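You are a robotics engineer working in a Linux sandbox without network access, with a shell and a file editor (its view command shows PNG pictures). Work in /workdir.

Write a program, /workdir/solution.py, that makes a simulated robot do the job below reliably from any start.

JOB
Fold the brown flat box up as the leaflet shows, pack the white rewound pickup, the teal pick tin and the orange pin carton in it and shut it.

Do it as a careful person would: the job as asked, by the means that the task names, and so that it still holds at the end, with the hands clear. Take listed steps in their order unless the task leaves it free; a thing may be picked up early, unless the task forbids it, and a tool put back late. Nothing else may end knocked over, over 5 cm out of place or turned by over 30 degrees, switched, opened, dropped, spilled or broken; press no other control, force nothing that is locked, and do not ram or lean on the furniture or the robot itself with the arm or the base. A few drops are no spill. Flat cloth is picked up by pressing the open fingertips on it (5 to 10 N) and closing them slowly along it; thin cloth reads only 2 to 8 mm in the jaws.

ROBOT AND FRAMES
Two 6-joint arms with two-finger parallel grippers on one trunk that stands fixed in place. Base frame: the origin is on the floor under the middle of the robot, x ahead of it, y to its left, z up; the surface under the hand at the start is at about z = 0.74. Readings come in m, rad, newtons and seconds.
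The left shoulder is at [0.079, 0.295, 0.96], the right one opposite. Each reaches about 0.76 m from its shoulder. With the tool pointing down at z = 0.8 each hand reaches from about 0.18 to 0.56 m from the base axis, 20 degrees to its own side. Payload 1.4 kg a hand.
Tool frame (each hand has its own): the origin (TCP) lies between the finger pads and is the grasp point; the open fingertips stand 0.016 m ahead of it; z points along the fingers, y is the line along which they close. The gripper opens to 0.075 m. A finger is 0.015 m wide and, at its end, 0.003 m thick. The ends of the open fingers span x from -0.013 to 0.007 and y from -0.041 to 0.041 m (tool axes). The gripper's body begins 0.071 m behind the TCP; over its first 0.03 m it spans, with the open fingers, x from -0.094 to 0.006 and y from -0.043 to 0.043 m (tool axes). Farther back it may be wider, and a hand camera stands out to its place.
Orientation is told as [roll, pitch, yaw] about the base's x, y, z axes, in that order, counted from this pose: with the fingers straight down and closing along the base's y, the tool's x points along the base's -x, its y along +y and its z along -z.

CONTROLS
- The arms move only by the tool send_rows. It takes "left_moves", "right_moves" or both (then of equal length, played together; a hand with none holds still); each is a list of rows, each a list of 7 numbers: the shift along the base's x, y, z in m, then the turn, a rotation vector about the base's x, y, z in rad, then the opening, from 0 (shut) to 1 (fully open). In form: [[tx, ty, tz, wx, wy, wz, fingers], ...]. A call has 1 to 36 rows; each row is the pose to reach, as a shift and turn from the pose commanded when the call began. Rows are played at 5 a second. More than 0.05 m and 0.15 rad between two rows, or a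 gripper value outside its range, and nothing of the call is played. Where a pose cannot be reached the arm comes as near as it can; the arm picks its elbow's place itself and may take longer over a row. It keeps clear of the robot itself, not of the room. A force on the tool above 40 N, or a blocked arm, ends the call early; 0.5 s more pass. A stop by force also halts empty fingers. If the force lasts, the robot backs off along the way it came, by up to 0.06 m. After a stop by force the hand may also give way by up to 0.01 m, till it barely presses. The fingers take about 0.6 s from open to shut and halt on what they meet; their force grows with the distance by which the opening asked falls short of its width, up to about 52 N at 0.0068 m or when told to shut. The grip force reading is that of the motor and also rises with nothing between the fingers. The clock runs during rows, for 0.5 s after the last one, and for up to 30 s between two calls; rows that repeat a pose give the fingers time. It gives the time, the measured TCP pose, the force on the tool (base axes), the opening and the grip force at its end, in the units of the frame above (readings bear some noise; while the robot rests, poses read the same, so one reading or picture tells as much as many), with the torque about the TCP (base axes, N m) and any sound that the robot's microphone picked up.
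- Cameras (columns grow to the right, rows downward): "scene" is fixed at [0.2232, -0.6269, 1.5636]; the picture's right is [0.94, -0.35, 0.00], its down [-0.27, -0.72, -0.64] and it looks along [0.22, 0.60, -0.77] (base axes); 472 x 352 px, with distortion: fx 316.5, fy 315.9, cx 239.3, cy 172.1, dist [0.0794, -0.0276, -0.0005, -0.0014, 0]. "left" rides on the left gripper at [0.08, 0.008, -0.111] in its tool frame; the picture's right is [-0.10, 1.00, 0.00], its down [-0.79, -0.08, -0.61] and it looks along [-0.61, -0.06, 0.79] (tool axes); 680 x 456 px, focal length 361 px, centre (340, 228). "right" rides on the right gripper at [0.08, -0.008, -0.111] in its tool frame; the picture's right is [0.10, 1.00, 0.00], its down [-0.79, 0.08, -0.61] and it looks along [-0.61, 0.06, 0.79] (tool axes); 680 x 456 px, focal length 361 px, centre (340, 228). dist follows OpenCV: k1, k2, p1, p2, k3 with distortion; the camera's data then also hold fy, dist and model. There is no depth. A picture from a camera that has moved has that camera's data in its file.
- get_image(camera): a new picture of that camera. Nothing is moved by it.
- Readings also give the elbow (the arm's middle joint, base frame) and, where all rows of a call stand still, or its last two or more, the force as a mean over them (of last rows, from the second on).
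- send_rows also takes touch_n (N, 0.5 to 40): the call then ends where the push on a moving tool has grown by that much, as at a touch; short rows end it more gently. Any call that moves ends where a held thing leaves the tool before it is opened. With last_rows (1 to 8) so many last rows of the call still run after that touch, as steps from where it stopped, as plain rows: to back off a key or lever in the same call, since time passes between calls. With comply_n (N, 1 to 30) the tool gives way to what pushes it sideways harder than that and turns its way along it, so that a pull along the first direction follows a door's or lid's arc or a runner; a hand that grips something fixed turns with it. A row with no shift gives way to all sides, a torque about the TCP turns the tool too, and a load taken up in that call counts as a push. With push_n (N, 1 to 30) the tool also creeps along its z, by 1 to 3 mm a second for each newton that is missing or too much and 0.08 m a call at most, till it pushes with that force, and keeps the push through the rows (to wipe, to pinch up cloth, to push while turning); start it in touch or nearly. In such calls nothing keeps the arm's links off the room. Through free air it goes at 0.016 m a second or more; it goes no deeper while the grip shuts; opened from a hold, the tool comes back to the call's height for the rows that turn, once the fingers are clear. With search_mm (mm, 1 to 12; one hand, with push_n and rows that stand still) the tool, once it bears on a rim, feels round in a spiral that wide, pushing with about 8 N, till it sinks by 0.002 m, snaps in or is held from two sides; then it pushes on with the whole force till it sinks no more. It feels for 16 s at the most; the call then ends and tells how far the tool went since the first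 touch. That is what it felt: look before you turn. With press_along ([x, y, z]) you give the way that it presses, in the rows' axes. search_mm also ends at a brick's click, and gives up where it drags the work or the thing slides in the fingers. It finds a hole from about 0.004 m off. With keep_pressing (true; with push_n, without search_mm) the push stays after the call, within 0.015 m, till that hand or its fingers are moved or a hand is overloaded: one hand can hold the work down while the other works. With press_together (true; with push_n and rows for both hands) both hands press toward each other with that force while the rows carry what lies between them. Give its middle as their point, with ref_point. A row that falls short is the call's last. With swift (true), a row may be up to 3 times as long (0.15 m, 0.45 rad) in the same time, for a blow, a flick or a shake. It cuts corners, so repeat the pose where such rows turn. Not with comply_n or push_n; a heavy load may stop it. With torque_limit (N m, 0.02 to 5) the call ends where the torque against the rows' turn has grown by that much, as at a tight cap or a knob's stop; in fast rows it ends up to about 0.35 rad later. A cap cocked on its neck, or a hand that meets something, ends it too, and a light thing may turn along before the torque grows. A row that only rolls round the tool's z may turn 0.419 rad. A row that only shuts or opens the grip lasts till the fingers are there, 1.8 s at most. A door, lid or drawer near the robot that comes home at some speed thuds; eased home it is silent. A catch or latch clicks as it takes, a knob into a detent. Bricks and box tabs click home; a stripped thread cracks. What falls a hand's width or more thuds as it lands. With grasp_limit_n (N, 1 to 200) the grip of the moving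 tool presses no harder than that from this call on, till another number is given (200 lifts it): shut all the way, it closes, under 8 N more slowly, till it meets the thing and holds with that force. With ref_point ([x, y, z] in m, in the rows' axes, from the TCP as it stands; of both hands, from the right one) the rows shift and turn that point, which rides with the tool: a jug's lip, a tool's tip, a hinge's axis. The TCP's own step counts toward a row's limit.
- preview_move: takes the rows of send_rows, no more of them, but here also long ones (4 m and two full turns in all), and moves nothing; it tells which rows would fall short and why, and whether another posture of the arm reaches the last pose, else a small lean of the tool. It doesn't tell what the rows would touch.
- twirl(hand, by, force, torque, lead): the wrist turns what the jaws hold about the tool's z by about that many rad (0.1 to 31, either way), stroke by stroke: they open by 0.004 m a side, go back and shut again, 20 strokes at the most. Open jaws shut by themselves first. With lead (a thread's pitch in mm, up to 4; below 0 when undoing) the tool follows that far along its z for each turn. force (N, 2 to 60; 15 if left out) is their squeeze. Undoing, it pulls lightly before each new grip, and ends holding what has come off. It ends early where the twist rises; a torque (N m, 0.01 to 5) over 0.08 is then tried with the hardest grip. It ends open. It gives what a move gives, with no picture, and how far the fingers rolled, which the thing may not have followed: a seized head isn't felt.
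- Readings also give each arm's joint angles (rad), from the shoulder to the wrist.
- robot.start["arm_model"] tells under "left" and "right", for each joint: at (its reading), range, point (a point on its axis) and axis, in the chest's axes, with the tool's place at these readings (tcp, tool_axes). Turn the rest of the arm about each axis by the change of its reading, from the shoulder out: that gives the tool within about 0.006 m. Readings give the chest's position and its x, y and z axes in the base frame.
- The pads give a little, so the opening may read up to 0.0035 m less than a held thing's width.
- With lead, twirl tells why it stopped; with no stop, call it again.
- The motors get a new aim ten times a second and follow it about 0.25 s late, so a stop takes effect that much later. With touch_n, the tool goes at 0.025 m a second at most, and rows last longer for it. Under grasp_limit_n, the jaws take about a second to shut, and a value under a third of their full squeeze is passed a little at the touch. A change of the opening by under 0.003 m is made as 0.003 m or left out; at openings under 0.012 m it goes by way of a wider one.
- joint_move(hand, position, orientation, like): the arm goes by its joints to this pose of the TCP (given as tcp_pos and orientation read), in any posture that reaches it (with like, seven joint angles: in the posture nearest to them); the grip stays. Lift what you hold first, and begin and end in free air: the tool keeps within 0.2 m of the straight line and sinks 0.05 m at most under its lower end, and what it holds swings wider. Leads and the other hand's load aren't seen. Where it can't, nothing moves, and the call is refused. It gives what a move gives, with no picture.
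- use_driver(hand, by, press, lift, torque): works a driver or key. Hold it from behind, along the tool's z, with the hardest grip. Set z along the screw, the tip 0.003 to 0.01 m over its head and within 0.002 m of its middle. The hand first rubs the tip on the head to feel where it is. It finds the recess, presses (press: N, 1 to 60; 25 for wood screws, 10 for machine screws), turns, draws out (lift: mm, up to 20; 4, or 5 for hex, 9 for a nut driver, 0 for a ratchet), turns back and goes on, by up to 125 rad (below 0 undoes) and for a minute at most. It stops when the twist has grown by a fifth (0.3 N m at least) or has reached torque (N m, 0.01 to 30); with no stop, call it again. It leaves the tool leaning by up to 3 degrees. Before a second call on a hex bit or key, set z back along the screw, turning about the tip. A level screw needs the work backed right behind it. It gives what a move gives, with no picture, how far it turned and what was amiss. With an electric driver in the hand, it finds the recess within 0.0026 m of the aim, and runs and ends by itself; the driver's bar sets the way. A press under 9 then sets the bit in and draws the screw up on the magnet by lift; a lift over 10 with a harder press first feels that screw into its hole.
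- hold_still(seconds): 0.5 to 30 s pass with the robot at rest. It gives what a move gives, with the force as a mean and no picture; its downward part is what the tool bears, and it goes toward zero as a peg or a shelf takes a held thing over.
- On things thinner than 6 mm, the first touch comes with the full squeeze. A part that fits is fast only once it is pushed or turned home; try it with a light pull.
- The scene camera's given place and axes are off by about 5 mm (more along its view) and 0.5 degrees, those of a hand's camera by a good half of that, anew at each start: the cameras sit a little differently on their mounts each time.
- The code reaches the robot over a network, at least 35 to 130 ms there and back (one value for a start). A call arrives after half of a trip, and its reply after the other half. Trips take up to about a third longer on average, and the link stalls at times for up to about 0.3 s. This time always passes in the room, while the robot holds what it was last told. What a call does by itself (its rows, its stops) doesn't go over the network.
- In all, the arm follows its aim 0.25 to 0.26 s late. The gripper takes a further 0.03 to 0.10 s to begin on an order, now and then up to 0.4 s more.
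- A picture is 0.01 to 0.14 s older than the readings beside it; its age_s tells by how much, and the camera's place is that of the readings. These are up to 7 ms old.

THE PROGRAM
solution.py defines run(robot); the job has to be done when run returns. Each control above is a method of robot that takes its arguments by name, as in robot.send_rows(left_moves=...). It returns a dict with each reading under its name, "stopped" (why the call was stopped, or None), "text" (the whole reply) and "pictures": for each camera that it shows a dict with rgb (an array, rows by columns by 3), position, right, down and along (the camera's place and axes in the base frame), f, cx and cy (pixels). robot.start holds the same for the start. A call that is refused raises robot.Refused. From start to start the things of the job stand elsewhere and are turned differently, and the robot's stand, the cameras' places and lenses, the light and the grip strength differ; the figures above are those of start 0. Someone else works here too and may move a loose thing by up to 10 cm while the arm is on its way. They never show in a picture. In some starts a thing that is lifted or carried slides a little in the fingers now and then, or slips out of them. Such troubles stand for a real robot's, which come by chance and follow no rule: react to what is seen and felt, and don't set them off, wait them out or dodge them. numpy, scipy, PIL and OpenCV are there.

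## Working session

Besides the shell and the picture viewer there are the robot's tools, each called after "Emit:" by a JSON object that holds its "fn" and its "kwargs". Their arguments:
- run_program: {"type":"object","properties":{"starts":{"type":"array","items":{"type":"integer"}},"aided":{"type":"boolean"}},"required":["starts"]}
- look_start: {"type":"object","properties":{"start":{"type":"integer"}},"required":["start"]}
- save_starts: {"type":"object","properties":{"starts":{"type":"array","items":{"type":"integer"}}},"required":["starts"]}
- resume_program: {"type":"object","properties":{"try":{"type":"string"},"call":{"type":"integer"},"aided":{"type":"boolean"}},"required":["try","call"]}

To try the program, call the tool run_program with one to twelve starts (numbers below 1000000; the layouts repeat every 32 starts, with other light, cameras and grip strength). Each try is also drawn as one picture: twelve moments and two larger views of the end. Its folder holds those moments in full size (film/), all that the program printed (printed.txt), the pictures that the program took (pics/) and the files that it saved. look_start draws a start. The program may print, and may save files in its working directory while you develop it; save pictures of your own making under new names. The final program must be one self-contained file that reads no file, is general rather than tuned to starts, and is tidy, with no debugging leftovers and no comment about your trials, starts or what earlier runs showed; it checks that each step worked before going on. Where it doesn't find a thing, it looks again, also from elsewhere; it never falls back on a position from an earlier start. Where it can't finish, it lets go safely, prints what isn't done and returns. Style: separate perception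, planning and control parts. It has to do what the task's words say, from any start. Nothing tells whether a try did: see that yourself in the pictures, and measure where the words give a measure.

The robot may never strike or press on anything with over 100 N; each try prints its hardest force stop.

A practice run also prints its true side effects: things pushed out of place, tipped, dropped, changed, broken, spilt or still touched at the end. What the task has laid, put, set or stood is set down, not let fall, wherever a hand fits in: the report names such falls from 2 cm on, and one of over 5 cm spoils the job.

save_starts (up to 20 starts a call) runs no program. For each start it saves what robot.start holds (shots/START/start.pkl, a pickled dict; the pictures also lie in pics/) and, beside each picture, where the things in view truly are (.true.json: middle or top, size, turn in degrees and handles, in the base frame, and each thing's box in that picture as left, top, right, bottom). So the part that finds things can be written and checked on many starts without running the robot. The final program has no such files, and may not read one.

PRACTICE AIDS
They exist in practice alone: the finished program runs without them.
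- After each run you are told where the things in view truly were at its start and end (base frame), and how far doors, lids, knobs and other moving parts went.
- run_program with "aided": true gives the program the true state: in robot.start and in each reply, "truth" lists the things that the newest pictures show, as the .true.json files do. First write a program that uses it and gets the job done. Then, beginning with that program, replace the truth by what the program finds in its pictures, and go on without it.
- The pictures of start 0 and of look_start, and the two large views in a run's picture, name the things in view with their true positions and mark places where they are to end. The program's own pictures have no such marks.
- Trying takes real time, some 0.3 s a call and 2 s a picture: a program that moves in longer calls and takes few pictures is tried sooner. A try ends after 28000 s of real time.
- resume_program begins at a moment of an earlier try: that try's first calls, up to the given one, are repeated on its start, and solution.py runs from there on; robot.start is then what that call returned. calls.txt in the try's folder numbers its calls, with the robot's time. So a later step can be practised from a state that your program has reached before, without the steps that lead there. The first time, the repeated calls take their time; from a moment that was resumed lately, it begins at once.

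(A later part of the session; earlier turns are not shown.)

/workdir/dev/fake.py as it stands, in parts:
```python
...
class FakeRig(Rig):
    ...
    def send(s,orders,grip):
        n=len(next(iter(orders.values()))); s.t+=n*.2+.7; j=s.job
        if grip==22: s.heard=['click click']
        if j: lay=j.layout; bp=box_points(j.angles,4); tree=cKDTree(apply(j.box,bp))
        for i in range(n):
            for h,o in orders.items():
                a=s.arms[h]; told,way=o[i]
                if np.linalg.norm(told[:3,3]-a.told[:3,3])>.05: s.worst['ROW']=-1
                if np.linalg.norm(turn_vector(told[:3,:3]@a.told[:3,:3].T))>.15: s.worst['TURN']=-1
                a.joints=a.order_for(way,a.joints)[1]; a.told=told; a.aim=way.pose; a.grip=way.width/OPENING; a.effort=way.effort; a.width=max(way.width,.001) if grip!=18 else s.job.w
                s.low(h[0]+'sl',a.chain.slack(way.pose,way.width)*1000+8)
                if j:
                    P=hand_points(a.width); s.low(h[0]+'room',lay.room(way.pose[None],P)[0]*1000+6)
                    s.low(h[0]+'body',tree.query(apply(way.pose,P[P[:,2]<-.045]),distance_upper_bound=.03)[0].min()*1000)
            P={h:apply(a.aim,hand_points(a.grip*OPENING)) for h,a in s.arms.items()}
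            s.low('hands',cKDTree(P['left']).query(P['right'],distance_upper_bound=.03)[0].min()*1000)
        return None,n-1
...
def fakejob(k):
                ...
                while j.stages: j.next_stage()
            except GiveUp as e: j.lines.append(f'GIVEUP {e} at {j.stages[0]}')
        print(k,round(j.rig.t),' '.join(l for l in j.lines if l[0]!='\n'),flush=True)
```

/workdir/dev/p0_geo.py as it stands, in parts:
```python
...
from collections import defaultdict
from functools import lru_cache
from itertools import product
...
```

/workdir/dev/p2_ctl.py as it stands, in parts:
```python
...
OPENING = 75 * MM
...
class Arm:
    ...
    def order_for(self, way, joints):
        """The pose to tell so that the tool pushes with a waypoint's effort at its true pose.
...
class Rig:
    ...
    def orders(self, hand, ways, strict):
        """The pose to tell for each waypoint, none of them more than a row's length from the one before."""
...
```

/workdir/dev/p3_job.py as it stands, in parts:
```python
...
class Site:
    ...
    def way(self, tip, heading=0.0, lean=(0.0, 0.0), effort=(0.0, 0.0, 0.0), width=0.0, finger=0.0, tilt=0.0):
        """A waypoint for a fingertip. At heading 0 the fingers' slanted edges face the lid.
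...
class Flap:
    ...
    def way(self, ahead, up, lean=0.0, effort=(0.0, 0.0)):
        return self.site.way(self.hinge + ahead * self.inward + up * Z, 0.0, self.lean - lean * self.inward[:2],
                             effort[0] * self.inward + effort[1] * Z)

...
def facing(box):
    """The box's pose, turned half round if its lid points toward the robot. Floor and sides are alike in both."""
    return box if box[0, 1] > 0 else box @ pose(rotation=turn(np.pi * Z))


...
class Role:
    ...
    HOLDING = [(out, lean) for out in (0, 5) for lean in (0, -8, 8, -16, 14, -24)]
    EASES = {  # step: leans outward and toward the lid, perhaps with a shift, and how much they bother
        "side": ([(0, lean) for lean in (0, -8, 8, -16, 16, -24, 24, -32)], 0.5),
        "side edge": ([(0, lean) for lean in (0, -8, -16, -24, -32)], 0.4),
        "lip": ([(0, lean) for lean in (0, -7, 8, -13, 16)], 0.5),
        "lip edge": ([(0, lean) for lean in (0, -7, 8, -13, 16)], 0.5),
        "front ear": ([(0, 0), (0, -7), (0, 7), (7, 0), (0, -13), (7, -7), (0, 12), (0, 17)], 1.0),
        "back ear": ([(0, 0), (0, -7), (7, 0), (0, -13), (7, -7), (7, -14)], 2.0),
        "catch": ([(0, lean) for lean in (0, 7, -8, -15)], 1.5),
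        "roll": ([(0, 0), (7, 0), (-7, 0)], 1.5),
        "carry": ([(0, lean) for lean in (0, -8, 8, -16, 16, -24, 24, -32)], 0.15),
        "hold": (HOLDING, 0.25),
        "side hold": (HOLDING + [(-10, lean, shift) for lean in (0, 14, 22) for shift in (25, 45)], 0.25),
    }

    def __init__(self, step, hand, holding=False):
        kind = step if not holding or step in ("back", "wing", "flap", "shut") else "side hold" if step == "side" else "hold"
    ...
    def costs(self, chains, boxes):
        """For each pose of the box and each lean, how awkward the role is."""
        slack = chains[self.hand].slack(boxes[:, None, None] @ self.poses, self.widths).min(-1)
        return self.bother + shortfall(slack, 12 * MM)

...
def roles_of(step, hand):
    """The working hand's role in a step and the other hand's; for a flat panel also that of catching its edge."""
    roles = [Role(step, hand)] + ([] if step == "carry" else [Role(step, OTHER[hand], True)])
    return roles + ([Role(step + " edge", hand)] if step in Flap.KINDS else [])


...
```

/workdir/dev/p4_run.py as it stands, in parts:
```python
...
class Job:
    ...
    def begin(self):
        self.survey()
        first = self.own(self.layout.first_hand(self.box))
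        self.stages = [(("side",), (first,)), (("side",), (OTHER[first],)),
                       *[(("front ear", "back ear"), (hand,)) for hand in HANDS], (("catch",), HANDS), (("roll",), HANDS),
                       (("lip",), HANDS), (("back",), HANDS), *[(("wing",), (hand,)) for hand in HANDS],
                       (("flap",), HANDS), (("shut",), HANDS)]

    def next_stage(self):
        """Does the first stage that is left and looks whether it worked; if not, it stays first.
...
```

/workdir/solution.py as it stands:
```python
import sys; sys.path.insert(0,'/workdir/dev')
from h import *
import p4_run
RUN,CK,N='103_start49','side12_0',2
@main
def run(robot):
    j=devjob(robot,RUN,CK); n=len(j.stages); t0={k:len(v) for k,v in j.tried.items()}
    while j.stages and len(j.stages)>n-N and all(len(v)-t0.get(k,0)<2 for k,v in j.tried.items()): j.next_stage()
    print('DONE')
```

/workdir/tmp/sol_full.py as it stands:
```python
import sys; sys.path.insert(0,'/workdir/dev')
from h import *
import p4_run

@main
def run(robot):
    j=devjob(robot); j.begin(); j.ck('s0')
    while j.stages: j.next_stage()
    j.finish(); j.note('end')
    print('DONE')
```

```bash
cd /workdir; python3 - <<'E'
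import re
p='dev/p3_job.py'; s=open(p).read()
s=s.replace('''"catch": ([(0, lean) for lean in (0, 7, -8, -15)], 1.5),''','''"catch": ([(0, lean) for lean in (0, 7, -8)], 14.0),''')
open(p,'w').write(s)
E
cat > dev/quick.py <<'E'
"""planner only: carries and eases"""
from fake import *
import io,contextlib
p4_run.sight=lambda *a:[]
for k in map(int,sys.argv[1:]):
    j=fakejob(k); j.out=io.StringIO(); j.note=lambda *a:None; j.ck=lambda *a:None
    def send(orders,grip,s=j.rig):
        if grip==22: s.heard=['click click']
        for h,o in orders.items():
            a=s.arms[h]; told,way=o[-1]
            a.joints=a.order_for(way,a.joints)[1] if len(o)<3 else __import__('functools').reduce(lambda q,x:a.order_for(x[1],q)[1],o[::3]+o[-1:],a.joints)
            a.told=told; a.aim=way.pose; a.grip=way.width/OPENING; a.effort=way.effort; a.width=max(way.width,.001) if grip!=18 else j.w
        return None,len(o)-1
    j.rig.send=send
    sites=j.sites
    def ss(step,hand):
        r=sites(step,hand); c=[role.costs(j.chains,facing(j.box)[None]).min() for role in roles_of(step,hand)]
        if step=='catch' or max(c)>3: j.lines.append(f'{step}/{hand[0]}{r[0].ease[:2].astype(int).tolist()}{np.round(c,1).tolist()}'.replace(' ',''))
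        return r
    j.sites=ss
    with contextlib.redirect_stdout(j.out):
        try:
            j.begin()
            while len(j.stages)>6: j.next_stage()
        except GiveUp as e: j.lines.append(f'GIVEUP {e} at {j.stages[0]}')
    print(k,' '.join(l for l in j.lines if l[0]!='\n'),flush=True)
E
cd dev; (timeout 560 python3 quick.py $(seq 0 15) > ../tmp/q1.txt 2>&1 &); timeout 560 python3 quick.py $(seq 16 31) > ../tmp/q2.txt 2>&1; sleep 10; cat ../tmp/q1.txt ../tmp/q2.txt
```

```text
0 >l(400,90,-90) catch/r[0,0][0.0,0.0]
1 >r(393,63,-96) catch/l[0,0][0.0,0.0]
2 >l(393,68,-96) catch/l[0,0][0.0,0.0]
3 >r(380,6,-100) catch/l[0,0][0.7,0.0]
4 >l(393,70,-96) catch/l[0,0][0.0,0.0]
5 >l(394,-40,-86) catch/r[0,0][0.0,0.0]
6 >l(380,11,-100) catch/l[0,0][0.7,0.0]
7 >l(400,110,-90) catch/r[0,0][0.0,0.0]
8 >l(307,92,-94) frontear/l[0,12][7.3,0.0] frontear/r[0,17][6.7,0.0] >l(327,72,-44) catch/r[0,0][0.0,0.2]
9 >r(393,62,-96) catch/l[0,0][0.0,0.0]
10 >l(400,84,-90) catch/r[0,0][0.0,0.0]
11 >l(393,54,-96) catch/l[0,0][0.0,0.0]
12 >l(394,40,-94) catch/l[0,0][0.0,0.0]
13 >r(393,68,-96) catch/l[0,0][0.0,0.0]
14 >l(393,-59,-84) catch/r[0,0][0.0,0.0]
16 >l(380,2,-100) catch/l[0,0][0.7,0.0]
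17 >l(380,-7,-80) catch/r[0,0][0.7,0.0]
18 >r(393,69,-96) catch/l[0,0][0.0,0.0]
19 >l(393,55,-96) catch/l[0,0][0.0,0.0]
20 >r(347,111,-90) >l(360,31,-50) catch/r[0,0][0.0,0.0] >l(347,104,-90)
21 >l(393,59,-96) catch/l[0,0][0.0,0.0]
22 >r(393,-62,-84) catch/r[0,0][0.0,0.0]
23 >l(387,-20,-83) catch/r[0,0][0.3,0.0]
24 >l(347,115,-90) >l(347,115,-117) catch/l[0,0][0.2,0.0] >l(347,89,-94)
25 >l(394,39,-94) catch/l[0,0][0.0,0.0]
26 >l(393,67,-96) catch/l[0,0][0.0,0.0]
27 >l(393,-62,-84) catch/r[0,0][0.0,0.0]
28 catch/r[0,0][0.2,0.0]
29 >l(393,61,-96) catch/l[0,0][0.0,0.0]
30 >l(380,-18,-80) catch/r[0,0][0.7,0.0]
31 >r(387,-56,-83) catch/r[0,0][0.3,0.0]
```

```bash
cd /workdir; cat tmp/q1.txt | tail -1; cp tmp/sol_full.py solution.py; rm -rf dev_bak11; cp -r dev dev_bak11
```

```text
15 >l(394,64,-97) catch/l[0,0][0.0,0.0]
```

Emit:
{"fn": "run_program", "kwargs": {"starts": [40,52,56,46,36,51,35,37,39,41,43,60], "aided": true}}

```text
start 40: the program ran to its end; ended at 731 s after 253 calls; force stops 3, the hardest at 44 N; side effects: none; picture: runs/105_start40/film.png
truly, at the start (base frame, m): brown flat box middle [0.242, 0.138, 0.741], turned -123.0 degrees; white rewound pickup middle [0.391, 0.322, 0.749], turned 132.0 degrees; brown flat box inside top [0.244, 0.137, 0.743], turned -123.0 degrees; teal pick tin middle [0.336, -0.116, 0.748], turned -55.0 degrees; orange pin carton middle [0.235, -0.107, 0.748], turned 142.0 degrees; brown flat box right lid wing middle [0.312, -0.036, 0.741], turned to 0.0 degrees (shut 90.0, open 0.0); brown flat box right back ear middle [0.243, -0.003, 0.741], turned to 0.0 degrees (shut 90.0, open 0.0); brown flat box right side middle [0.178, 0.039, 0.741], turned to 0.0 degrees (shut 90.0, open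 0.0); brown flat box lid middle [0.369, 0.056, 0.741], turned to -0.0 degrees (shut 90.0, open 0.0); brown flat box back wall middle [0.308, 0.096, 0.741], turned to -0.0 degrees (shut 90.0, open 0.0); brown flat box left side middle [0.307, 0.237, 0.741], turned to 0.0 degrees (shut 90.0, open 0.0); brown flat box left front ear middle [0.239, 0.281, 0.741], turned to -0.0 degrees (shut 90.0, open 0.0); brown flat box lid flap middle [0.426, 0.018, 0.741], turned to 0.0 degrees (shut 90.0, open 0.0); small valve middle [0.258, -0.229, 0.778], turned -90.0 degrees; brown flat box left back ear middle [0.372, 0.195, 0.741], turned to 0.0 degrees (shut 90.0, open 0.0); small valve middle [0.32, -0.229, 0.778], turned -90.0 degrees
truly, at the end (base frame, m): brown flat box middle [0.34, 0.057, 0.741], turned -33.0 degrees; white rewound pickup middle [0.386, 0.329, 0.749], turned 133.0 degrees; brown flat box inside top [0.341, 0.058, 0.743], turned -33.0 degrees; teal pick tin middle [0.336, -0.116, 0.748], turned -55.0 degrees; orange pin carton middle [0.235, -0.107, 0.748], turned 142.0 degrees; brown flat box left side middle [0.26, 0.109, 0.763], turned to 91.3 degrees (shut 90.0, open 0.0); brown flat box right side middle [0.421, 0.004, 0.763], turned to 90.6 degrees (shut 90.0, open 0.0); brown flat box right front ear middle [0.369, -0.027, 0.763], turned to 87.5 degrees (shut 90.0, open 0.0); brown flat box left back ear middle [0.311, 0.144, 0.762], turned to 80.7 degrees (shut 90.0, open 0.0); small valve middle [0.382, -0.229, 0.778], turned -90.0 degrees; brown flat box left front ear middle [0.253, 0.049, 0.762], turned to 88.1 degrees (shut 90.0, open 0.0); brown flat box inner wall middle [0.285, -0.029, 0.796], turned to 1.4 degrees (shut 90.0, open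 0.0); brown flat box right back ear middle [0.432, 0.065, 0.763], turned to 81.9 degrees (shut 90.0, open 0.0); small valve middle [0.32, -0.229, 0.778], turned -90.0 degrees; power valve middle [0.382, -0.281, 0.788], turned -120.0 degrees; brown flat box wall top middle [0.293, -0.016, 0.777], turned to 1.3 degrees (shut 90.0, open 0.0)
truly, parts that move: brown flat box right lid wing turns from 90 (shut) to 0 (open) degrees: 0 at the start, 0 to 0.9 on the way, 0.9 at the end; brown flat box right back ear turns from 90 (shut) to 0 (open) degrees: 0 at the start, -76.4 to 144 on the way, 81.9 at the end; brown flat box right side turns from 90 (shut) to 0 (open) degrees: 0 at the start, 0 to 160.1 on the way, 90.6 at the end; brown flat box lid turns from 90 (shut) to 0 (open) degrees: -0 at the start, -0.1 to 0.9 on the way, 0 at the end; brown flat box back wall turns from 90 (shut) to 0 (open) degrees: -0 at the start, -1.2 to 1.3 on the way, 0 at the end; brown flat box left side turns from 90 (shut) to 0 (open) degrees: 0 at the start, 0 to 159.5 on the way, 91.3 at the end; brown flat box left front ear turns from 90 (shut) to 0 (open) degrees: -0 at the start, -74.6 to 151.2 on the way, 88.1 at the end; brown flat box lid flap turns from 90 (shut) to 0 (open) degrees: 0 at the start, 0 to 0.1 on the way, 0.1 at the end
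GIVEUP the step 'roll' fails

start 52: the program ran to its end; ended at 1102 s after 362 calls; force stops 0; side effects: none; picture: runs/105_start52/film.png
truly, at the start (base frame, m): brown flat box middle [0.273, 0.091, 0.741], turned -68.0 degrees; white rewound pickup middle [0.426, 0.359, 0.749], turned -171.0 degrees; brown flat box inside top [0.275, 0.092, 0.743], turned -68.0 degrees; teal pick tin middle [0.465, -0.054, 0.748], turned -21.0 degrees; orange pin carton middle [0.431, -0.145, 0.748], turned -61.0 degrees; rectifier valve middle [0.308, -0.281, 0.794], turned -55.0 degrees; black amplifier knob middle [0.25, -0.43, 0.749], turned -105.0 degrees; black amplifier knob middle [0.25, -0.37, 0.749], turned -130.0 degrees; valve amplifier middle [0.4, -0.49, 0.796], turned -90.0 degrees; power valve middle [0.37, -0.281, 0.788], turned -70.0 degrees; brown flat box left back ear middle [0.301, 0.229, 0.741], turned to 0.0 degrees (shut 90.0, open 0.0); power valve middle [0.432, -0.281, 0.788], turned -120.0 degrees; small valve middle [0.308, -0.229, 0.778], turned -90.0 degrees; brown flat box left lid wing middle [0.375, 0.248, 0.741], turned to 0.0 degrees (shut 90.0, open 0.0); small valve middle [0.37, -0.229, 0.778], turned -90.0 degrees; brown flat box left side middle [0.229, 0.201, 0.741], turned to 0.0 degrees (shut 90.0, open 0.0)
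truly, at the end (base frame, m): brown flat box middle [0.313, 0.056, 0.741], turned -78.0 degrees; brown flat box inside top [0.314, 0.057, 0.743], turned -78.0 degrees; rectifier valve middle [0.308, -0.281, 0.794], turned -55.0 degrees; power valve middle [0.37, -0.281, 0.788], turned -70.0 degrees; small valve middle [0.308, -0.229, 0.778], turned -90.0 degrees; small valve middle [0.37, -0.229, 0.778], turned -90.0 degrees; power valve middle [0.432, -0.281, 0.788], turned -120.0 degrees; black amplifier knob middle [0.25, -0.37, 0.749], turned -130.0 degrees; valve block middle [0.37, -0.255, 0.749], turned -90.0 degrees; small valve middle [0.432, -0.229, 0.778], turned -90.0 degrees; black amplifier knob middle [0.25, -0.43, 0.749], turned -105.0 degrees; brown flat box left side middle [0.292, 0.15, 0.763], turned to 89.8 degrees (shut 90.0, open 0.0); brown flat box left lid wing middle [0.298, 0.146, 0.766], turned to 93.0 degrees (shut 90.0, open 0.0); valve amplifier middle [0.4, -0.49, 0.796], turned -90.0 degrees; brown flat box lid middle [0.32, 0.058, 0.782], turned to 95.5 degrees (shut 90.0, open 0.0); brown flat box back wall middle [0.369, 0.069, 0.763], turned to 87.3 degrees (shut 90.0, open 0.0)
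truly, parts that move: brown flat box left back ear turns from 90 (shut) to 0 (open) degrees: 0 at the start, -74.9 to 145.1 on the way, 89.3 at the end; brown flat box left lid wing turns from 90 (shut) to 0 (open) degrees: 0 at the start, 0 to 159.3 on the way, 93 at the end; brown flat box left side turns from 90 (shut) to 0 (open) degrees: 0 at the start, 0 to 159.6 on the way, 89.8 at the end; brown flat box back wall turns from 90 (shut) to 0 (open) degrees: -0 at the start, -1 to 90.6 on the way, 87.3 at the end; brown flat box front wall turns from 90 (shut) to 0 (open) degrees: -0 at the start, -0.7 to 90.6 on the way, 89.3 at the end; brown flat box lid turns from 90 (shut) to 0 (open) degrees: -0 at the start, -0.6 to 95.6 on the way, 95.5 at the end; brown flat box wall top turns from 90 (shut) to 0 (open) degrees: -0 at the start, -0 to 98.5 on the way, 91.8 at the end; brown flat box right side turns from 90 (shut) to 0 (open) degrees: 0 at the start, 0 to 159.8 on the way, 91.8 at the end
DONE

start 56: the program ran to its end; ended at 1117 s after 358 calls; force stops 0; side effects: none; picture: runs/105_start56/film.png
truly, at the start (base frame, m): brown flat box middle [0.325, 0.115, 0.741], turned -85.0 degrees; white rewound pickup middle [0.356, 0.31, 0.749], turned 152.0 degrees; brown flat box inside top [0.327, 0.115, 0.743], turned -85.0 degrees; teal pick tin middle [0.475, -0.125, 0.748], turned -4.0 degrees; orange pin carton middle [0.278, -0.109, 0.748], turned -11.0 degrees; brown flat box right front ear middle [0.257, -0.01, 0.741], turned to -0.0 degrees (shut 90.0, open 0.0); brown flat box right side middle [0.337, -0.003, 0.741], turned to 0.0 degrees (shut 90.0, open 0.0); brown flat box left side middle [0.314, 0.232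, 0.741], turned to 0.0 degrees (shut 90.0, open 0.0); brown flat box left back ear middle [0.391, 0.24, 0.741], turned to 0.0 degrees (shut 90.0, open 0.0); brown flat box front wall middle [0.248, 0.107, 0.741], turned to -0.0 degrees (shut 90.0, open 0.0); brown flat box wall top middle [0.223, 0.105, 0.741], turned to -0.0 degrees (shut 90.0, open 0.0); brown flat box right back ear middle [0.414, 0.005, 0.741], turned to 0.0 degrees (shut 90.0, open 0.0); brown flat box inner wall middle [0.198, 0.103, 0.741], turned to -0.0 degrees (shut 90.0, open 0.0); small valve middle [0.308, -0.229, 0.778], turned -90.0 degrees; brown flat box left lid wing middle [0.468, 0.236, 0.741], turned to 0.0 degrees (shut 90.0, open 0.0); brown flat box left front ear middle [0.234, 0.225, 0.741], turned to -0.0 degrees (shut 90.0, open 0.0)
truly, at the end (base frame, m): brown flat box middle [0.34, 0.007, 0.741], turned -83.0 degrees; white rewound pickup middle [0.339, 0.065, 0.752], turned -173.0 degrees; brown flat box inside top [0.342, 0.007, 0.743], turned -83.0 degrees; teal pick tin middle [0.35, -0.044, 0.751], turned 110.0 degrees; orange pin carton middle [0.34, 0.025, 0.751], turned 7.0 degrees; rectifier valve middle [0.308, -0.281, 0.794], turned -55.0 degrees; power valve middle [0.37, -0.281, 0.788], turned -70.0 degrees; small valve middle [0.308, -0.229, 0.778], turned -90.0 degrees; small valve middle [0.37, -0.229, 0.778], turned -90.0 degrees; black amplifier knob middle [0.25, -0.37, 0.749], turned -130.0 degrees; power valve middle [0.432, -0.281, 0.788], turned -120.0 degrees; valve block middle [0.37, -0.255, 0.749], turned -90.0 degrees; black amplifier knob middle [0.25, -0.43, 0.749], turned -105.0 degrees; small valve middle [0.432, -0.229, 0.778],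 turned -90.0 degrees; white power plug middle [0.327, 0.476, 0.745], turned 90.0 degrees; valve amplifier middle [0.4, -0.49, 0.796], turned -90.0 degrees
truly, parts that move: brown flat box right front ear turns from 90 (shut) to 0 (open) degrees: -0 at the start, -74.6 to 151.8 on the way, 89.5 at the end; brown flat box right side turns from 90 (shut) to 0 (open) degrees: 0 at the start, 0 to 159.5 on the way, 90.2 at the end; brown flat box left side turns from 90 (shut) to 0 (open) degrees: 0 at the start, 0 to 159.3 on the way, 89.9 at the end; brown flat box left back ear turns from 90 (shut) to 0 (open) degrees: 0 at the start, -74 to 146.4 on the way, 89.3 at the end; brown flat box front wall turns from 90 (shut) to 0 (open) degrees: -0 at the start, -0.1 to 90.6 on the way, 89.3 at the end; brown flat box wall top turns from 90 (shut) to 0 (open) degrees: -0 at the start, -0.1 to 98.1 on the way, 89 at the end; brown flat box right back ear turns from 90 (shut) to 0 (open) degrees: 0 at the start, -74.5 to 147.5 on the way, 89.4 at the end; brown flat box inner wall turns from 90 (shut) to 0 (open) degrees: -0 at the start, -0 to 109 on the way, 90.1 at the end
DONE

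start 46: the program ran to its end; ended at 1112 s after 348 calls; force stops 0; side effects: none; picture: runs/105_start46/film.png
truly, at the start (base frame, m): brown flat box middle [0.489, -0.052, 0.741], turned 83.0 degrees; white rewound pickup middle [0.452, 0.113, 0.749], turned 16.0 degrees; brown flat box inside top [0.487, -0.052, 0.743], turned 83.0 degrees; teal pick tin middle [0.526, -0.282, 0.748], turned -173.0 degrees; orange pin carton middle [0.336, -0.343, 0.748], turned -140.0 degrees; brown flat box right lid wing middle [0.348, 0.072, 0.741], turned to 0.0 degrees (shut 90.0, open 0.0); brown flat box lid flap middle [0.27, -0.027, 0.741], turned to 0.0 degrees (shut 90.0, open 0.0); brown flat box lid middle [0.338, -0.035, 0.741], turned to -0.0 degrees (shut 90.0, open 0.0); brown flat box left lid wing middle [0.324, -0.141, 0.741], turned to 0.0 degrees (shut 90.0, open 0.0); brown flat box left back ear middle [0.398, -0.16, 0.741], turned to 0.0 degrees (shut 90.0, open 0.0); brown flat box right back ear middle [0.425, 0.074, 0.741], turned to 0.0 degrees (shut 90.0, open 0.0); brown flat box back wall middle [0.411, -0.043, 0.741], turned to -0.0 degrees (shut 90.0, open 0.0); brown flat box left side middle [0.475, -0.169, 0.741], turned to 0.0 degrees (shut 90.0, open 0.0); small valve middle [0.408, -0.429, 0.778], turned -90.0 degrees; brown flat box right side middle [0.502, 0.065, 0.741], turned to 0.0 degrees (shut 90.0, open 0.0); small valve middle [0.47, -0.429, 0.778], turned -90.0 degrees
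truly, at the end (base frame, m): brown flat box inside top [0.379, -0.029, 0.743], turned -86.0 degrees; white power lead middle [0.316, 0.3, 0.742]; small valve middle [0.408, -0.429, 0.778], turned -90.0 degrees; yellow patch plug middle [0.417, 0.386, 0.747], turned 90.0 degrees; white power plug middle [0.427, 0.324, 0.745], turned 90.0 degrees; white power plug middle [0.427, 0.276, 0.745], turned 90.0 degrees; rectifier valve middle [0.408, -0.481, 0.794], turned -55.0 degrees; small valve middle [0.47, -0.429, 0.778], turned -90.0 degrees; brown flat box right side middle [0.384, -0.126, 0.763], turned to 90.2 degrees (shut 90.0, open 0.0); brown flat box right lid wing middle [0.389, -0.12, 0.766], turned to 92.7 degrees (shut 90.0, open 0.0); power valve middle [0.47, -0.481, 0.788], turned -70.0 degrees; valve block middle [0.47, -0.455, 0.749], turned -90.0 degrees; small valve middle [0.532, -0.429, 0.778], turned -90.0 degrees; brown flat box left side middle [0.371, 0.066, 0.763], turned to 91.7 degrees (shut 90.0, open 0.0); brown flat box left lid wing middle [0.377, 0.062, 0.766], turned to 92.7 degrees (shut 90.0, open 0.0); brown flat box wall top middle [0.324, -0.033, 0.785], turned to 82.6 degrees (shut 90.0, open 0.0)
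truly, parts that move: brown flat box right lid wing turns from 90 (shut) to 0 (open) degrees: 0 at the start, -3 to 158.5 on the way, 92.7 at the end; brown flat box lid flap turns from 90 (shut) to 0 (open) degrees: 0 at the start, -14.9 to 126.6 on the way, 83.2 at the end; brown flat box lid turns from 90 (shut) to 0 (open) degrees: -0 at the start, -0.4 to 96.4 on the way, 96.3 at the end; brown flat box left lid wing turns from 90 (shut) to 0 (open) degrees: 0 at the start, 0 to 159.5 on the way, 92.7 at the end; brown flat box left back ear turns from 90 (shut) to 0 (open) degrees: 0 at the start, -75.2 to 149.2 on the way, 89.4 at the end; brown flat box right back ear turns from 90 (shut) to 0 (open) degrees: 0 at the start, -73.5 to 146.4 on the way, 89.4 at the end; brown flat box back wall turns from 90 (shut) to 0 (open) degrees: -0 at the start, -1.8 to 90.6 on the way, 87.3 at the end; brown flat box left side turns from 90 (shut) to 0 (open) degrees: 0 at the start, 0 to 159.7 on the way, 91.7 at the end
DONE

start 36: the program ran to its end; ended at 1082 s after 343 calls; force stops 0; side effects: none; picture: runs/105_start36/film.png
truly, at the start (base frame, m): brown flat box middle [0.339, 0.144, 0.741], turned -118.0 degrees; white rewound pickup middle [0.441, 0.35, 0.749], turned 154.0 degrees; brown flat box inside top [0.34, 0.143, 0.743], turned -118.0 degrees; teal pick tin middle [0.478, -0.133, 0.748], turned -8.0 degrees; orange pin carton middle [0.375, -0.131, 0.748], turned 67.0 degrees; valve amplifier middle [0.45, -0.49, 0.796], turned -90.0 degrees; black amplifier knob middle [0.3, -0.43, 0.749], turned -105.0 degrees; brown flat box left front ear middle [0.324, 0.285, 0.741], turned to -0.0 degrees (shut 90.0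, open 0.0); brown flat box front wall middle [0.27, 0.181, 0.741], turned to -0.0 degrees (shut 90.0, open 0.0); brown flat box wall top middle [0.248, 0.192, 0.741], turned to -0.0 degrees (shut 90.0, open 0.0); brown flat box left side middle [0.394, 0.248, 0.741], turned to 0.0 degrees (shut 90.0, open 0.0); black amplifier knob middle [0.3, -0.37, 0.749], turned -130.0 degrees; brown flat box inner wall middle [0.226, 0.204, 0.741], turned to -0.0 degrees (shut 90.0, open 0.0); rectifier valve middle [0.358, -0.281, 0.794], turned -55.0 degrees; power valve middle [0.42, -0.281, 0.788], turned -70.0 degrees; power valve middle [0.482, -0.281, 0.788], turned -120.0 degrees
truly, at the end (base frame, m): brown flat box inside top [0.343, 0.033, 0.743], turned -79.0 degrees; rectifier valve middle [0.358, -0.281, 0.794], turned -55.0 degrees; small valve middle [0.358, -0.229, 0.778], turned -90.0 degrees; power valve middle [0.42, -0.281, 0.788], turned -70.0 degrees; black amplifier knob middle [0.3, -0.37, 0.749], turned -130.0 degrees; small valve middle [0.42, -0.229, 0.778], turned -90.0 degrees; black amplifier knob middle [0.3, -0.43, 0.749], turned -105.0 degrees; valve block middle [0.42, -0.255, 0.749], turned -90.0 degrees; power valve middle [0.482, -0.281, 0.788], turned -120.0 degrees; small valve middle [0.482, -0.229, 0.778], turned -90.0 degrees; brown flat box left side middle [0.324, 0.128, 0.763], turned to 89.8 degrees (shut 90.0, open 0.0); white power plug middle [0.377, 0.476, 0.745], turned 90.0 degrees; brown flat box left lid wing middle [0.33, 0.124, 0.766], turned to 92.7 degrees (shut 90.0, open 0.0); white power lead middle [0.266, 0.5, 0.742]; valve amplifier middle [0.45, -0.49, 0.796], turned -90.0 degrees; white power plug middle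 [0.377, 0.524, 0.745], turned 90.0 degrees
truly, parts that move: brown flat box left front ear turns from 90 (shut) to 0 (open) degrees: -0 at the start, -74.8 to 151.2 on the way, 89.5 at the end; brown flat box front wall turns from 90 (shut) to 0 (open) degrees: -0 at the start, -0.5 to 90.6 on the way, 89.3 at the end; brown flat box wall top turns from 90 (shut) to 0 (open) degrees: -0 at the start, -0 to 99 on the way, 91.8 at the end; brown flat box left side turns from 90 (shut) to 0 (open) degrees: 0 at the start, 0 to 159.6 on the way, 89.8 at the end; brown flat box inner wall turns from 90 (shut) to 0 (open) degrees: -0 at the start, -0 to 108.8 on the way, 87.2 at the end; brown flat box right front ear turns from 90 (shut) to 0 (open) degrees: -0 at the start, -74.9 to 151.5 on the way, 89.6 at the end; brown flat box right side turns from 90 (shut) to 0 (open) degrees: 0 at the start, 0 to 159.6 on the way, 91.8 at the end; brown flat box back wall turns from 90 (shut) to 0 (open) degrees: -0 at the start, -1.5 to 90.6 on the way, 87.3 at the end
DONE

start 51: the program ran to its end; ended at 1109 s after 365 calls; force stops 0; side effects: none; picture: runs/105_start51/film.png
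truly, at the start (base frame, m): brown flat box middle [0.434, 0.029, 0.741], turned -86.0 degrees; white rewound pickup middle [0.322, 0.26, 0.749], turned 179.0 degrees; brown flat box inside top [0.436, 0.029, 0.743], turned -86.0 degrees; teal pick tin middle [0.456, -0.211, 0.748], turned 92.0 degrees; orange pin carton middle [0.561, -0.158, 0.748], turned 1.0 degrees; brown flat box left front ear middle [0.346, 0.141, 0.741], turned to -0.0 degrees (shut 90.0, open 0.0); brown flat box left side middle [0.426, 0.147, 0.741], turned to 0.0 degrees (shut 90.0, open 0.0); black amplifier knob middle [0.35, -0.48, 0.749], turned -105.0 degrees; black amplifier knob middle [0.35, -0.42, 0.749], turned -130.0 degrees; brown flat box left back ear middle [0.504, 0.152, 0.741], turned to 0.0 degrees (shut 90.0, open 0.0); brown flat box front wall middle [0.356, 0.023, 0.741], turned to -0.0 degrees (shut 90.0, open 0.0); brown flat box wall top middle [0.331, 0.022, 0.741], turned to -0.0 degrees (shut 90.0, open 0.0); brown flat box inner wall middle [0.307, 0.02, 0.741], turned to -0.0 degrees (shut 90.0, open 0.0); rectifier valve middle [0.408, -0.331, 0.794], turned -55.0 degrees; brown flat box back wall middle [0.512, 0.034, 0.741], turned to -0.0 degrees (shut 90.0, open 0.0); brown flat box left lid wing middle [0.58, 0.146, 0.741], turned to 0.0 degrees (shut 90.0, open 0.0)
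truly, at the end (base frame, m): brown flat box inside top [0.357, -0.018, 0.743], turned -86.0 degrees; rectifier valve middle [0.408, -0.331, 0.794], turned -55.0 degrees; small valve middle [0.408, -0.279, 0.778], turned -90.0 degrees; black amplifier knob middle [0.35, -0.42, 0.749], turned -130.0 degrees; power valve middle [0.47, -0.331, 0.788], turned -70.0 degrees; white power lead middle [0.316, 0.45, 0.742]; small valve middle [0.47, -0.279, 0.778], turned -90.0 degrees; black amplifier knob middle [0.35, -0.48, 0.749], turned -105.0 degrees; white power plug middle [0.427, 0.426, 0.745], turned 90.0 degrees; valve block middle [0.47, -0.305, 0.749], turned -90.0 degrees; white power plug middle [0.427, 0.474, 0.745], turned 90.0 degrees; brown flat box right side middle [0.363, -0.114, 0.763], turned to 91.8 degrees (shut 90.0, open 0.0); power valve middle [0.532, -0.331, 0.788], turned -120.0 degrees; brown flat box left side middle [0.348, 0.077, 0.763], turned to 91.7 degrees (shut 90.0, open 0.0); small valve middle [0.532, -0.279, 0.778], turned -90.0 degrees; brown flat box left lid wing middle [0.354, 0.073, 0.766], turned to 92.0 degrees (shut 90.0, open 0.0)
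truly, parts that move: brown flat box left front ear turns from 90 (shut) to 0 (open) degrees: -0 at the start, -74.8 to 151.4 on the way, 89.6 at the end; brown flat box left side turns from 90 (shut) to 0 (open) degrees: 0 at the start, 0 to 159.6 on the way, 91.7 at the end; brown flat box left back ear turns from 90 (shut) to 0 (open) degrees: 0 at the start, -74.7 to 147.6 on the way, 89.4 at the end; brown flat box front wall turns from 90 (shut) to 0 (open) degrees: -0 at the start, -0 to 90.6 on the way, 89.3 at the end; brown flat box wall top turns from 90 (shut) to 0 (open) degrees: -0 at the start, -0 to 98.9 on the way, 91.6 at the end; brown flat box inner wall turns from 90 (shut) to 0 (open) degrees: -0 at the start, -0 to 108.7 on the way, 87.5 at the end; brown flat box back wall turns from 90 (shut) to 0 (open) degrees: -0 at the start, -6.5 to 90.6 on the way, 87.3 at the end; brown flat box left lid wing turns from 90 (shut) to 0 (open) degrees: 0 at the start, 0 to 158.1 on the way, 92 at the end
DONE

start 35: the program ran to its end; ended at 1055 s after 339 calls; force stops 0; side effects: none; picture: runs/105_start35/film.png
truly, at the start (base frame, m): brown flat box middle [0.379, -0.007, 0.741], turned -126.0 degrees; white rewound pickup middle [0.543, 0.232, 0.749], turned -48.0 degrees; brown flat box inside top [0.38, -0.008, 0.743], turned -126.0 degrees; teal pick tin middle [0.59, -0.22, 0.748], turned 158.0 degrees; orange pin carton middle [0.387, -0.249, 0.748], turned -114.0 degrees; brown flat box right back ear middle [0.371, -0.148, 0.741], turned to 0.0 degrees (shut 90.0, open 0.0); brown flat box right lid wing middle [0.438, -0.185, 0.741], turned to 0.0 degrees (shut 90.0, open 0.0); brown flat box right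 side middle [0.308, -0.102, 0.741], turned to 0.0 degrees (shut 90.0, open 0.0); small valve middle [0.408, -0.329, 0.778], turned -90.0 degrees; small valve middle [0.47, -0.329, 0.778], turned -90.0 degrees; rectifier valve middle [0.408, -0.381, 0.794], turned -55.0 degrees; brown flat box back wall middle [0.442, -0.054, 0.741], turned to -0.0 degrees (shut 90.0, open 0.0); brown flat box right front ear middle [0.244, -0.054, 0.741], turned to -0.0 degrees (shut 90.0, open 0.0); brown flat box inner wall middle [0.276, 0.069, 0.741], turned to -0.0 degrees (shut 90.0, open 0.0); brown flat box wall top middle [0.296, 0.054, 0.741], turned to -0.0 degrees (shut 90.0, open 0.0); brown flat box lid middle [0.5, -0.097, 0.741], turned to -0.0 degrees (shut 90.0, open 0.0)
truly, at the end (base frame, m): brown flat box inside top [0.359, -0.005, 0.743], turned -83.0 degrees; rectifier valve middle [0.408, -0.381, 0.794], turned -55.0 degrees; small valve middle [0.408, -0.329, 0.778], turned -90.0 degrees; small valve middle [0.47, -0.329, 0.778], turned -90.0 degrees; power valve middle [0.47, -0.381, 0.788], turned -70.0 degrees; black amplifier knob middle [0.35, -0.47, 0.749], turned -130.0 degrees; valve block middle [0.47, -0.355, 0.749], turned -90.0 degrees; brown flat box right side middle [0.369, -0.101, 0.763], turned to 90.0 degrees (shut 90.0, open 0.0); small valve middle [0.532, -0.329, 0.778], turned -90.0 degrees; power valve middle [0.532, -0.381, 0.788], turned -120.0 degrees; brown flat box right lid wing middle [0.374, -0.095, 0.766], turned to 92.7 degrees (shut 90.0, open 0.0); black amplifier knob middle [0.35, -0.53, 0.749], turned -105.0 degrees; brown flat box left side middle [0.346, 0.091, 0.763], turned to 89.9 degrees (shut 90.0, open 0.0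); brown flat box left lid wing middle [0.352, 0.086, 0.766], turned to 92.8 degrees (shut 90.0, open 0.0); brown flat box wall top middle [0.304, -0.011, 0.784], turned to 91.8 degrees (shut 90.0, open 0.0); brown flat box front wall middle [0.301, -0.012, 0.763], turned to 89.3 degrees (shut 90.0, open 0.0)
truly, parts that move: brown flat box right back ear turns from 90 (shut) to 0 (open) degrees: 0 at the start, -72.9 to 148.7 on the way, 89.4 at the end; brown flat box right lid wing turns from 90 (shut) to 0 (open) degrees: 0 at the start, -3.1 to 157.9 on the way, 92.7 at the end; brown flat box right side turns from 90 (shut) to 0 (open) degrees: 0 at the start, 0 to 159 on the way, 90 at the end; brown flat box back wall turns from 90 (shut) to 0 (open) degrees: -0 at the start, -2.1 to 90.6 on the way, 87.3 at the end; brown flat box right front ear turns from 90 (shut) to 0 (open) degrees: -0 at the start, -73 to 150.9 on the way, 89.5 at the end; brown flat box inner wall turns from 90 (shut) to 0 (open) degrees: -0 at the start, -0 to 108 on the way, 87.2 at the end; brown flat box wall top turns from 90 (shut) to 0 (open) degrees: -0 at the start, -0 to 98.5 on the way, 91.8 at the end; brown flat box lid turns from 90 (shut) to 0 (open) degrees: -0 at the start, -0.2 to 96.4 on the way, 96.3 at the end
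DONE

start 37: the program ran to its end; ended at 1069 s after 356 calls; force stops 0; side effects: none; picture: runs/105_start37/film.png
truly, at the start (base frame, m): brown flat box middle [0.324, -0.026, 0.741], turned -91.0 degrees; white rewound pickup middle [0.569, 0.209, 0.749], turned -136.0 degrees; brown flat box inside top [0.326, -0.026, 0.743], turned -91.0 degrees; teal pick tin middle [0.393, -0.236, 0.748], turned 18.0 degrees; orange pin carton middle [0.564, -0.277, 0.748], turned 88.0 degrees; small valve middle [0.358, -0.329, 0.778], turned -90.0 degrees; small valve middle [0.42, -0.329, 0.778], turned -90.0 degrees; brown flat box left front ear middle [0.246, 0.093, 0.741], turned to -0.0 degrees (shut 90.0, open 0.0); rectifier valve middle [0.358, -0.381, 0.794], turned -55.0 degrees; brown flat box left side middle [0.326, 0.092, 0.741], turned to 0.0 degrees (shut 90.0, open 0.0); brown flat box front wall middle [0.246, -0.025, 0.741], turned to -0.0 degrees (shut 90.0, open 0.0); brown flat box wall top middle [0.221, -0.024, 0.741], turned to -0.0 degrees (shut 90.0, open 0.0); small valve middle [0.482, -0.329, 0.778], turned -90.0 degrees; power valve middle [0.42, -0.381, 0.788], turned -70.0 degrees; brown flat box right back ear middle [0.4, -0.145, 0.741], turned to 0.0 degrees (shut 90.0, open 0.0); brown flat box inner wall middle [0.197, -0.024, 0.741], turned to -0.0 degrees (shut 90.0, open 0.0)
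truly, at the end (base frame, m): brown flat box middle [0.301, 0.005, 0.741], turned -69.0 degrees; white rewound pickup middle [0.569, 0.209, 0.749], turned -136.0 degrees; brown flat box inside top [0.303, 0.006, 0.743], turned -69.0 degrees; teal pick tin middle [0.393, -0.236, 0.748], turned 18.0 degrees; orange pin carton middle [0.564, -0.277, 0.748], turned 88.0 degrees; brown flat box left side middle [0.266, 0.095, 0.763], turned to 90.2 degrees (shut 90.0, open 0.0); brown flat box right side middle [0.336, -0.085, 0.763], turned to 89.9 degrees (shut 90.0, open 0.0); small valve middle [0.358, -0.329, 0.778], turned -90.0 degrees; brown flat box left lid wing middle [0.378, 0.133, 0.818], turned to 94.4 degrees (shut 90.0, open 0.0); brown flat box left back ear middle [0.326, 0.092, 0.763], turned to 86.1 degrees (shut 90.0, open 0.0); brown flat box right back ear middle [0.379, -0.042, 0.763], turned to 85.8 degrees (shut 90.0, open 0.0); small valve middle [0.42, -0.329, 0.778], turned -90.0 degrees; brown flat box wall top middle [0.251, -0.014, 0.785], turned to 83.7 degrees (shut 90.0, open 0.0); brown flat box right lid wing middle [0.445, -0.037, 0.818], turned to 92.0 degrees (shut 90.0, open 0.0); rectifier valve middle [0.358, -0.381, 0.794], turned -55.0 degrees; brown flat box inner wall middle [0.255, -0.013, 0.764], turned to 95.3 degrees (shut 90.0, open 0.0)
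truly, parts that move: brown flat box left front ear turns from 90 (shut) to 0 (open) degrees: -0 at the start, -75.5 to 151.1 on the way, 89.5 at the end; brown flat box left side turns from 90 (shut) to 0 (open) degrees: 0 at the start, 0 to 159.8 on the way, 90.2 at the end; brown flat box front wall turns from 90 (shut) to 0 (open) degrees: -0 at the start, -0 to 90.6 on the way, 89.3 at the end; brown flat box wall top turns from 90 (shut) to 0 (open) degrees: -0 at the start, -0 to 98.5 on the way, 83.7 at the end; brown flat box right back ear turns from 90 (shut) to 0 (open) degrees: 0 at the start, -74.5 to 148.2 on the way, 85.8 at the end; brown flat box inner wall turns from 90 (shut) to 0 (open) degrees: -0 at the start, -0 to 109.8 on the way, 95.3 at the end; brown flat box right side turns from 90 (shut) to 0 (open) degrees: 0 at the start, 0 to 159.5 on the way, 89.9 at the end; brown flat box right front ear turns from 90 (shut) to 0 (open) degrees: -0 at the start, -74.6 to 151.4 on the way, 89.5 at the end
GIVEUP the pickup can't be packed

start 39: the program ran to its end; ended at 1120 s after 361 calls; force stops 0; side effects: none; picture: runs/105_start39/film.png
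truly, at the start (base frame, m): brown flat box middle [0.442, 0.103, 0.741], turned -105.0 degrees; white rewound pickup middle [0.482, 0.312, 0.749], turned -31.0 degrees; brown flat box inside top [0.443, 0.103, 0.743], turned -105.0 degrees; teal pick tin middle [0.621, -0.131, 0.748], turned -155.0 degrees; orange pin carton middle [0.358, -0.076, 0.748], turned -146.0 degrees; brown flat box left front ear middle [0.394, 0.238, 0.741], turned to -0.0 degrees (shut 90.0, open 0.0); brown flat box inner wall middle [0.318, 0.136, 0.741], turned to -0.0 degrees (shut 90.0, open 0.0); brown flat box wall top middle [0.342, 0.13, 0.741], turned to -0.0 degrees (shut 90.0, open 0.0); brown flat box right front ear middle [0.334, 0.01, 0.741], turned to -0.0 degrees (shut 90.0, open 0.0); brown flat box front wall middle [0.366, 0.123, 0.741], turned to -0.0 degrees (shut 90.0, open 0.0); brown flat box right side middle [0.412, -0.011, 0.741], turned to 0.0 degrees (shut 90.0, open 0.0); brown flat box left side middle [0.472, 0.218, 0.741], turned to 0.0 degrees (shut 90.0, open 0.0); small valve middle [0.458, -0.229, 0.778], turned -90.0 degrees; brown flat box right back ear middle [0.487, -0.03, 0.741], turned to 0.0 degrees (shut 90.0, open 0.0); rectifier valve middle [0.458, -0.281, 0.794], turned -55.0 degrees; brown flat box left back ear middle [0.547, 0.198, 0.741], turned to 0.0 degrees (shut 90.0, open 0.0)
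truly, at the end (base frame, m): brown flat box inside top [0.374, 0.022, 0.743], turned -85.0 degrees; rectifier valve middle [0.458, -0.281, 0.794], turned -55.0 degrees; black amplifier knob middle [0.4, -0.37, 0.749], turned -130.0 degrees; black amplifier knob middle [0.4, -0.43, 0.749], turned -105.0 degrees; brown flat box left side middle [0.365, 0.117, 0.763], turned to 91.5 degrees (shut 90.0, open 0.0); brown flat box left lid wing middle [0.37, 0.113, 0.766], turned to 94.0 degrees (shut 90.0, open 0.0); valve block middle [0.52, -0.255, 0.749], turned -90.0 degrees; brown flat box right side middle [0.381, -0.074, 0.763], turned to 91.8 degrees (shut 90.0, open 0.0); power valve middle [0.582, -0.281, 0.788], turned -120.0 degrees; brown flat box wall top middle [0.319, 0.017, 0.784], turned to 91.2 degrees (shut 90.0, open 0.0); brown flat box lid middle [0.38, 0.022, 0.781], turned to 96.3 degrees (shut 90.0, open 0.0); brown flat box inner wall middle [0.323, 0.018, 0.763], turned to 87.9 degrees (shut 90.0, open 0.0); brown flat box front wall middle [0.316, 0.017, 0.763], turned to 89.3 degrees (shut 90.0, open 0.0); brown flat box lid flap middle [0.328, 0.018, 0.761], turned to 83.2 degrees (shut 90.0, open 0.0); small valve middle [0.582, -0.229, 0.778], turned -90.0 degrees; valve amplifier middle [0.55, -0.49, 0.796], turned -90.0 degrees
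truly, parts that move: brown flat box left front ear turns from 90 (shut) to 0 (open) degrees: -0 at the start, -75.9 to 151.2 on the way, 89.6 at the end; brown flat box inner wall turns from 90 (shut) to 0 (open) degrees: -0 at the start, -2.2 to 110.1 on the way, 87.9 at the end; brown flat box wall top turns from 90 (shut) to 0 (open) degrees: -0 at the start, -2.4 to 98.7 on the way, 91.2 at the end; brown flat box right front ear turns from 90 (shut) to 0 (open) degrees: -0 at the start, -76 to 151 on the way, 89.6 at the end; brown flat box front wall turns from 90 (shut) to 0 (open) degrees: -0 at the start, -0 to 90.6 on the way, 89.3 at the end; brown flat box right side turns from 90 (shut) to 0 (open) degrees: 0 at the start, 0 to 160 on the way, 91.8 at the end; brown flat box left side turns from 90 (shut) to 0 (open) degrees: 0 at the start, 0 to 159.9 on the way, 91.5 at the end; brown flat box right back ear turns from 90 (shut) to 0 (open) degrees: 0 at the start, -76 to 147.2 on the way, 89.4 at the end
DONE

start 41: the program ran to its end; ended at 1034 s after 327 calls; force stops 0; side effects: none; picture: runs/105_start41/film.png
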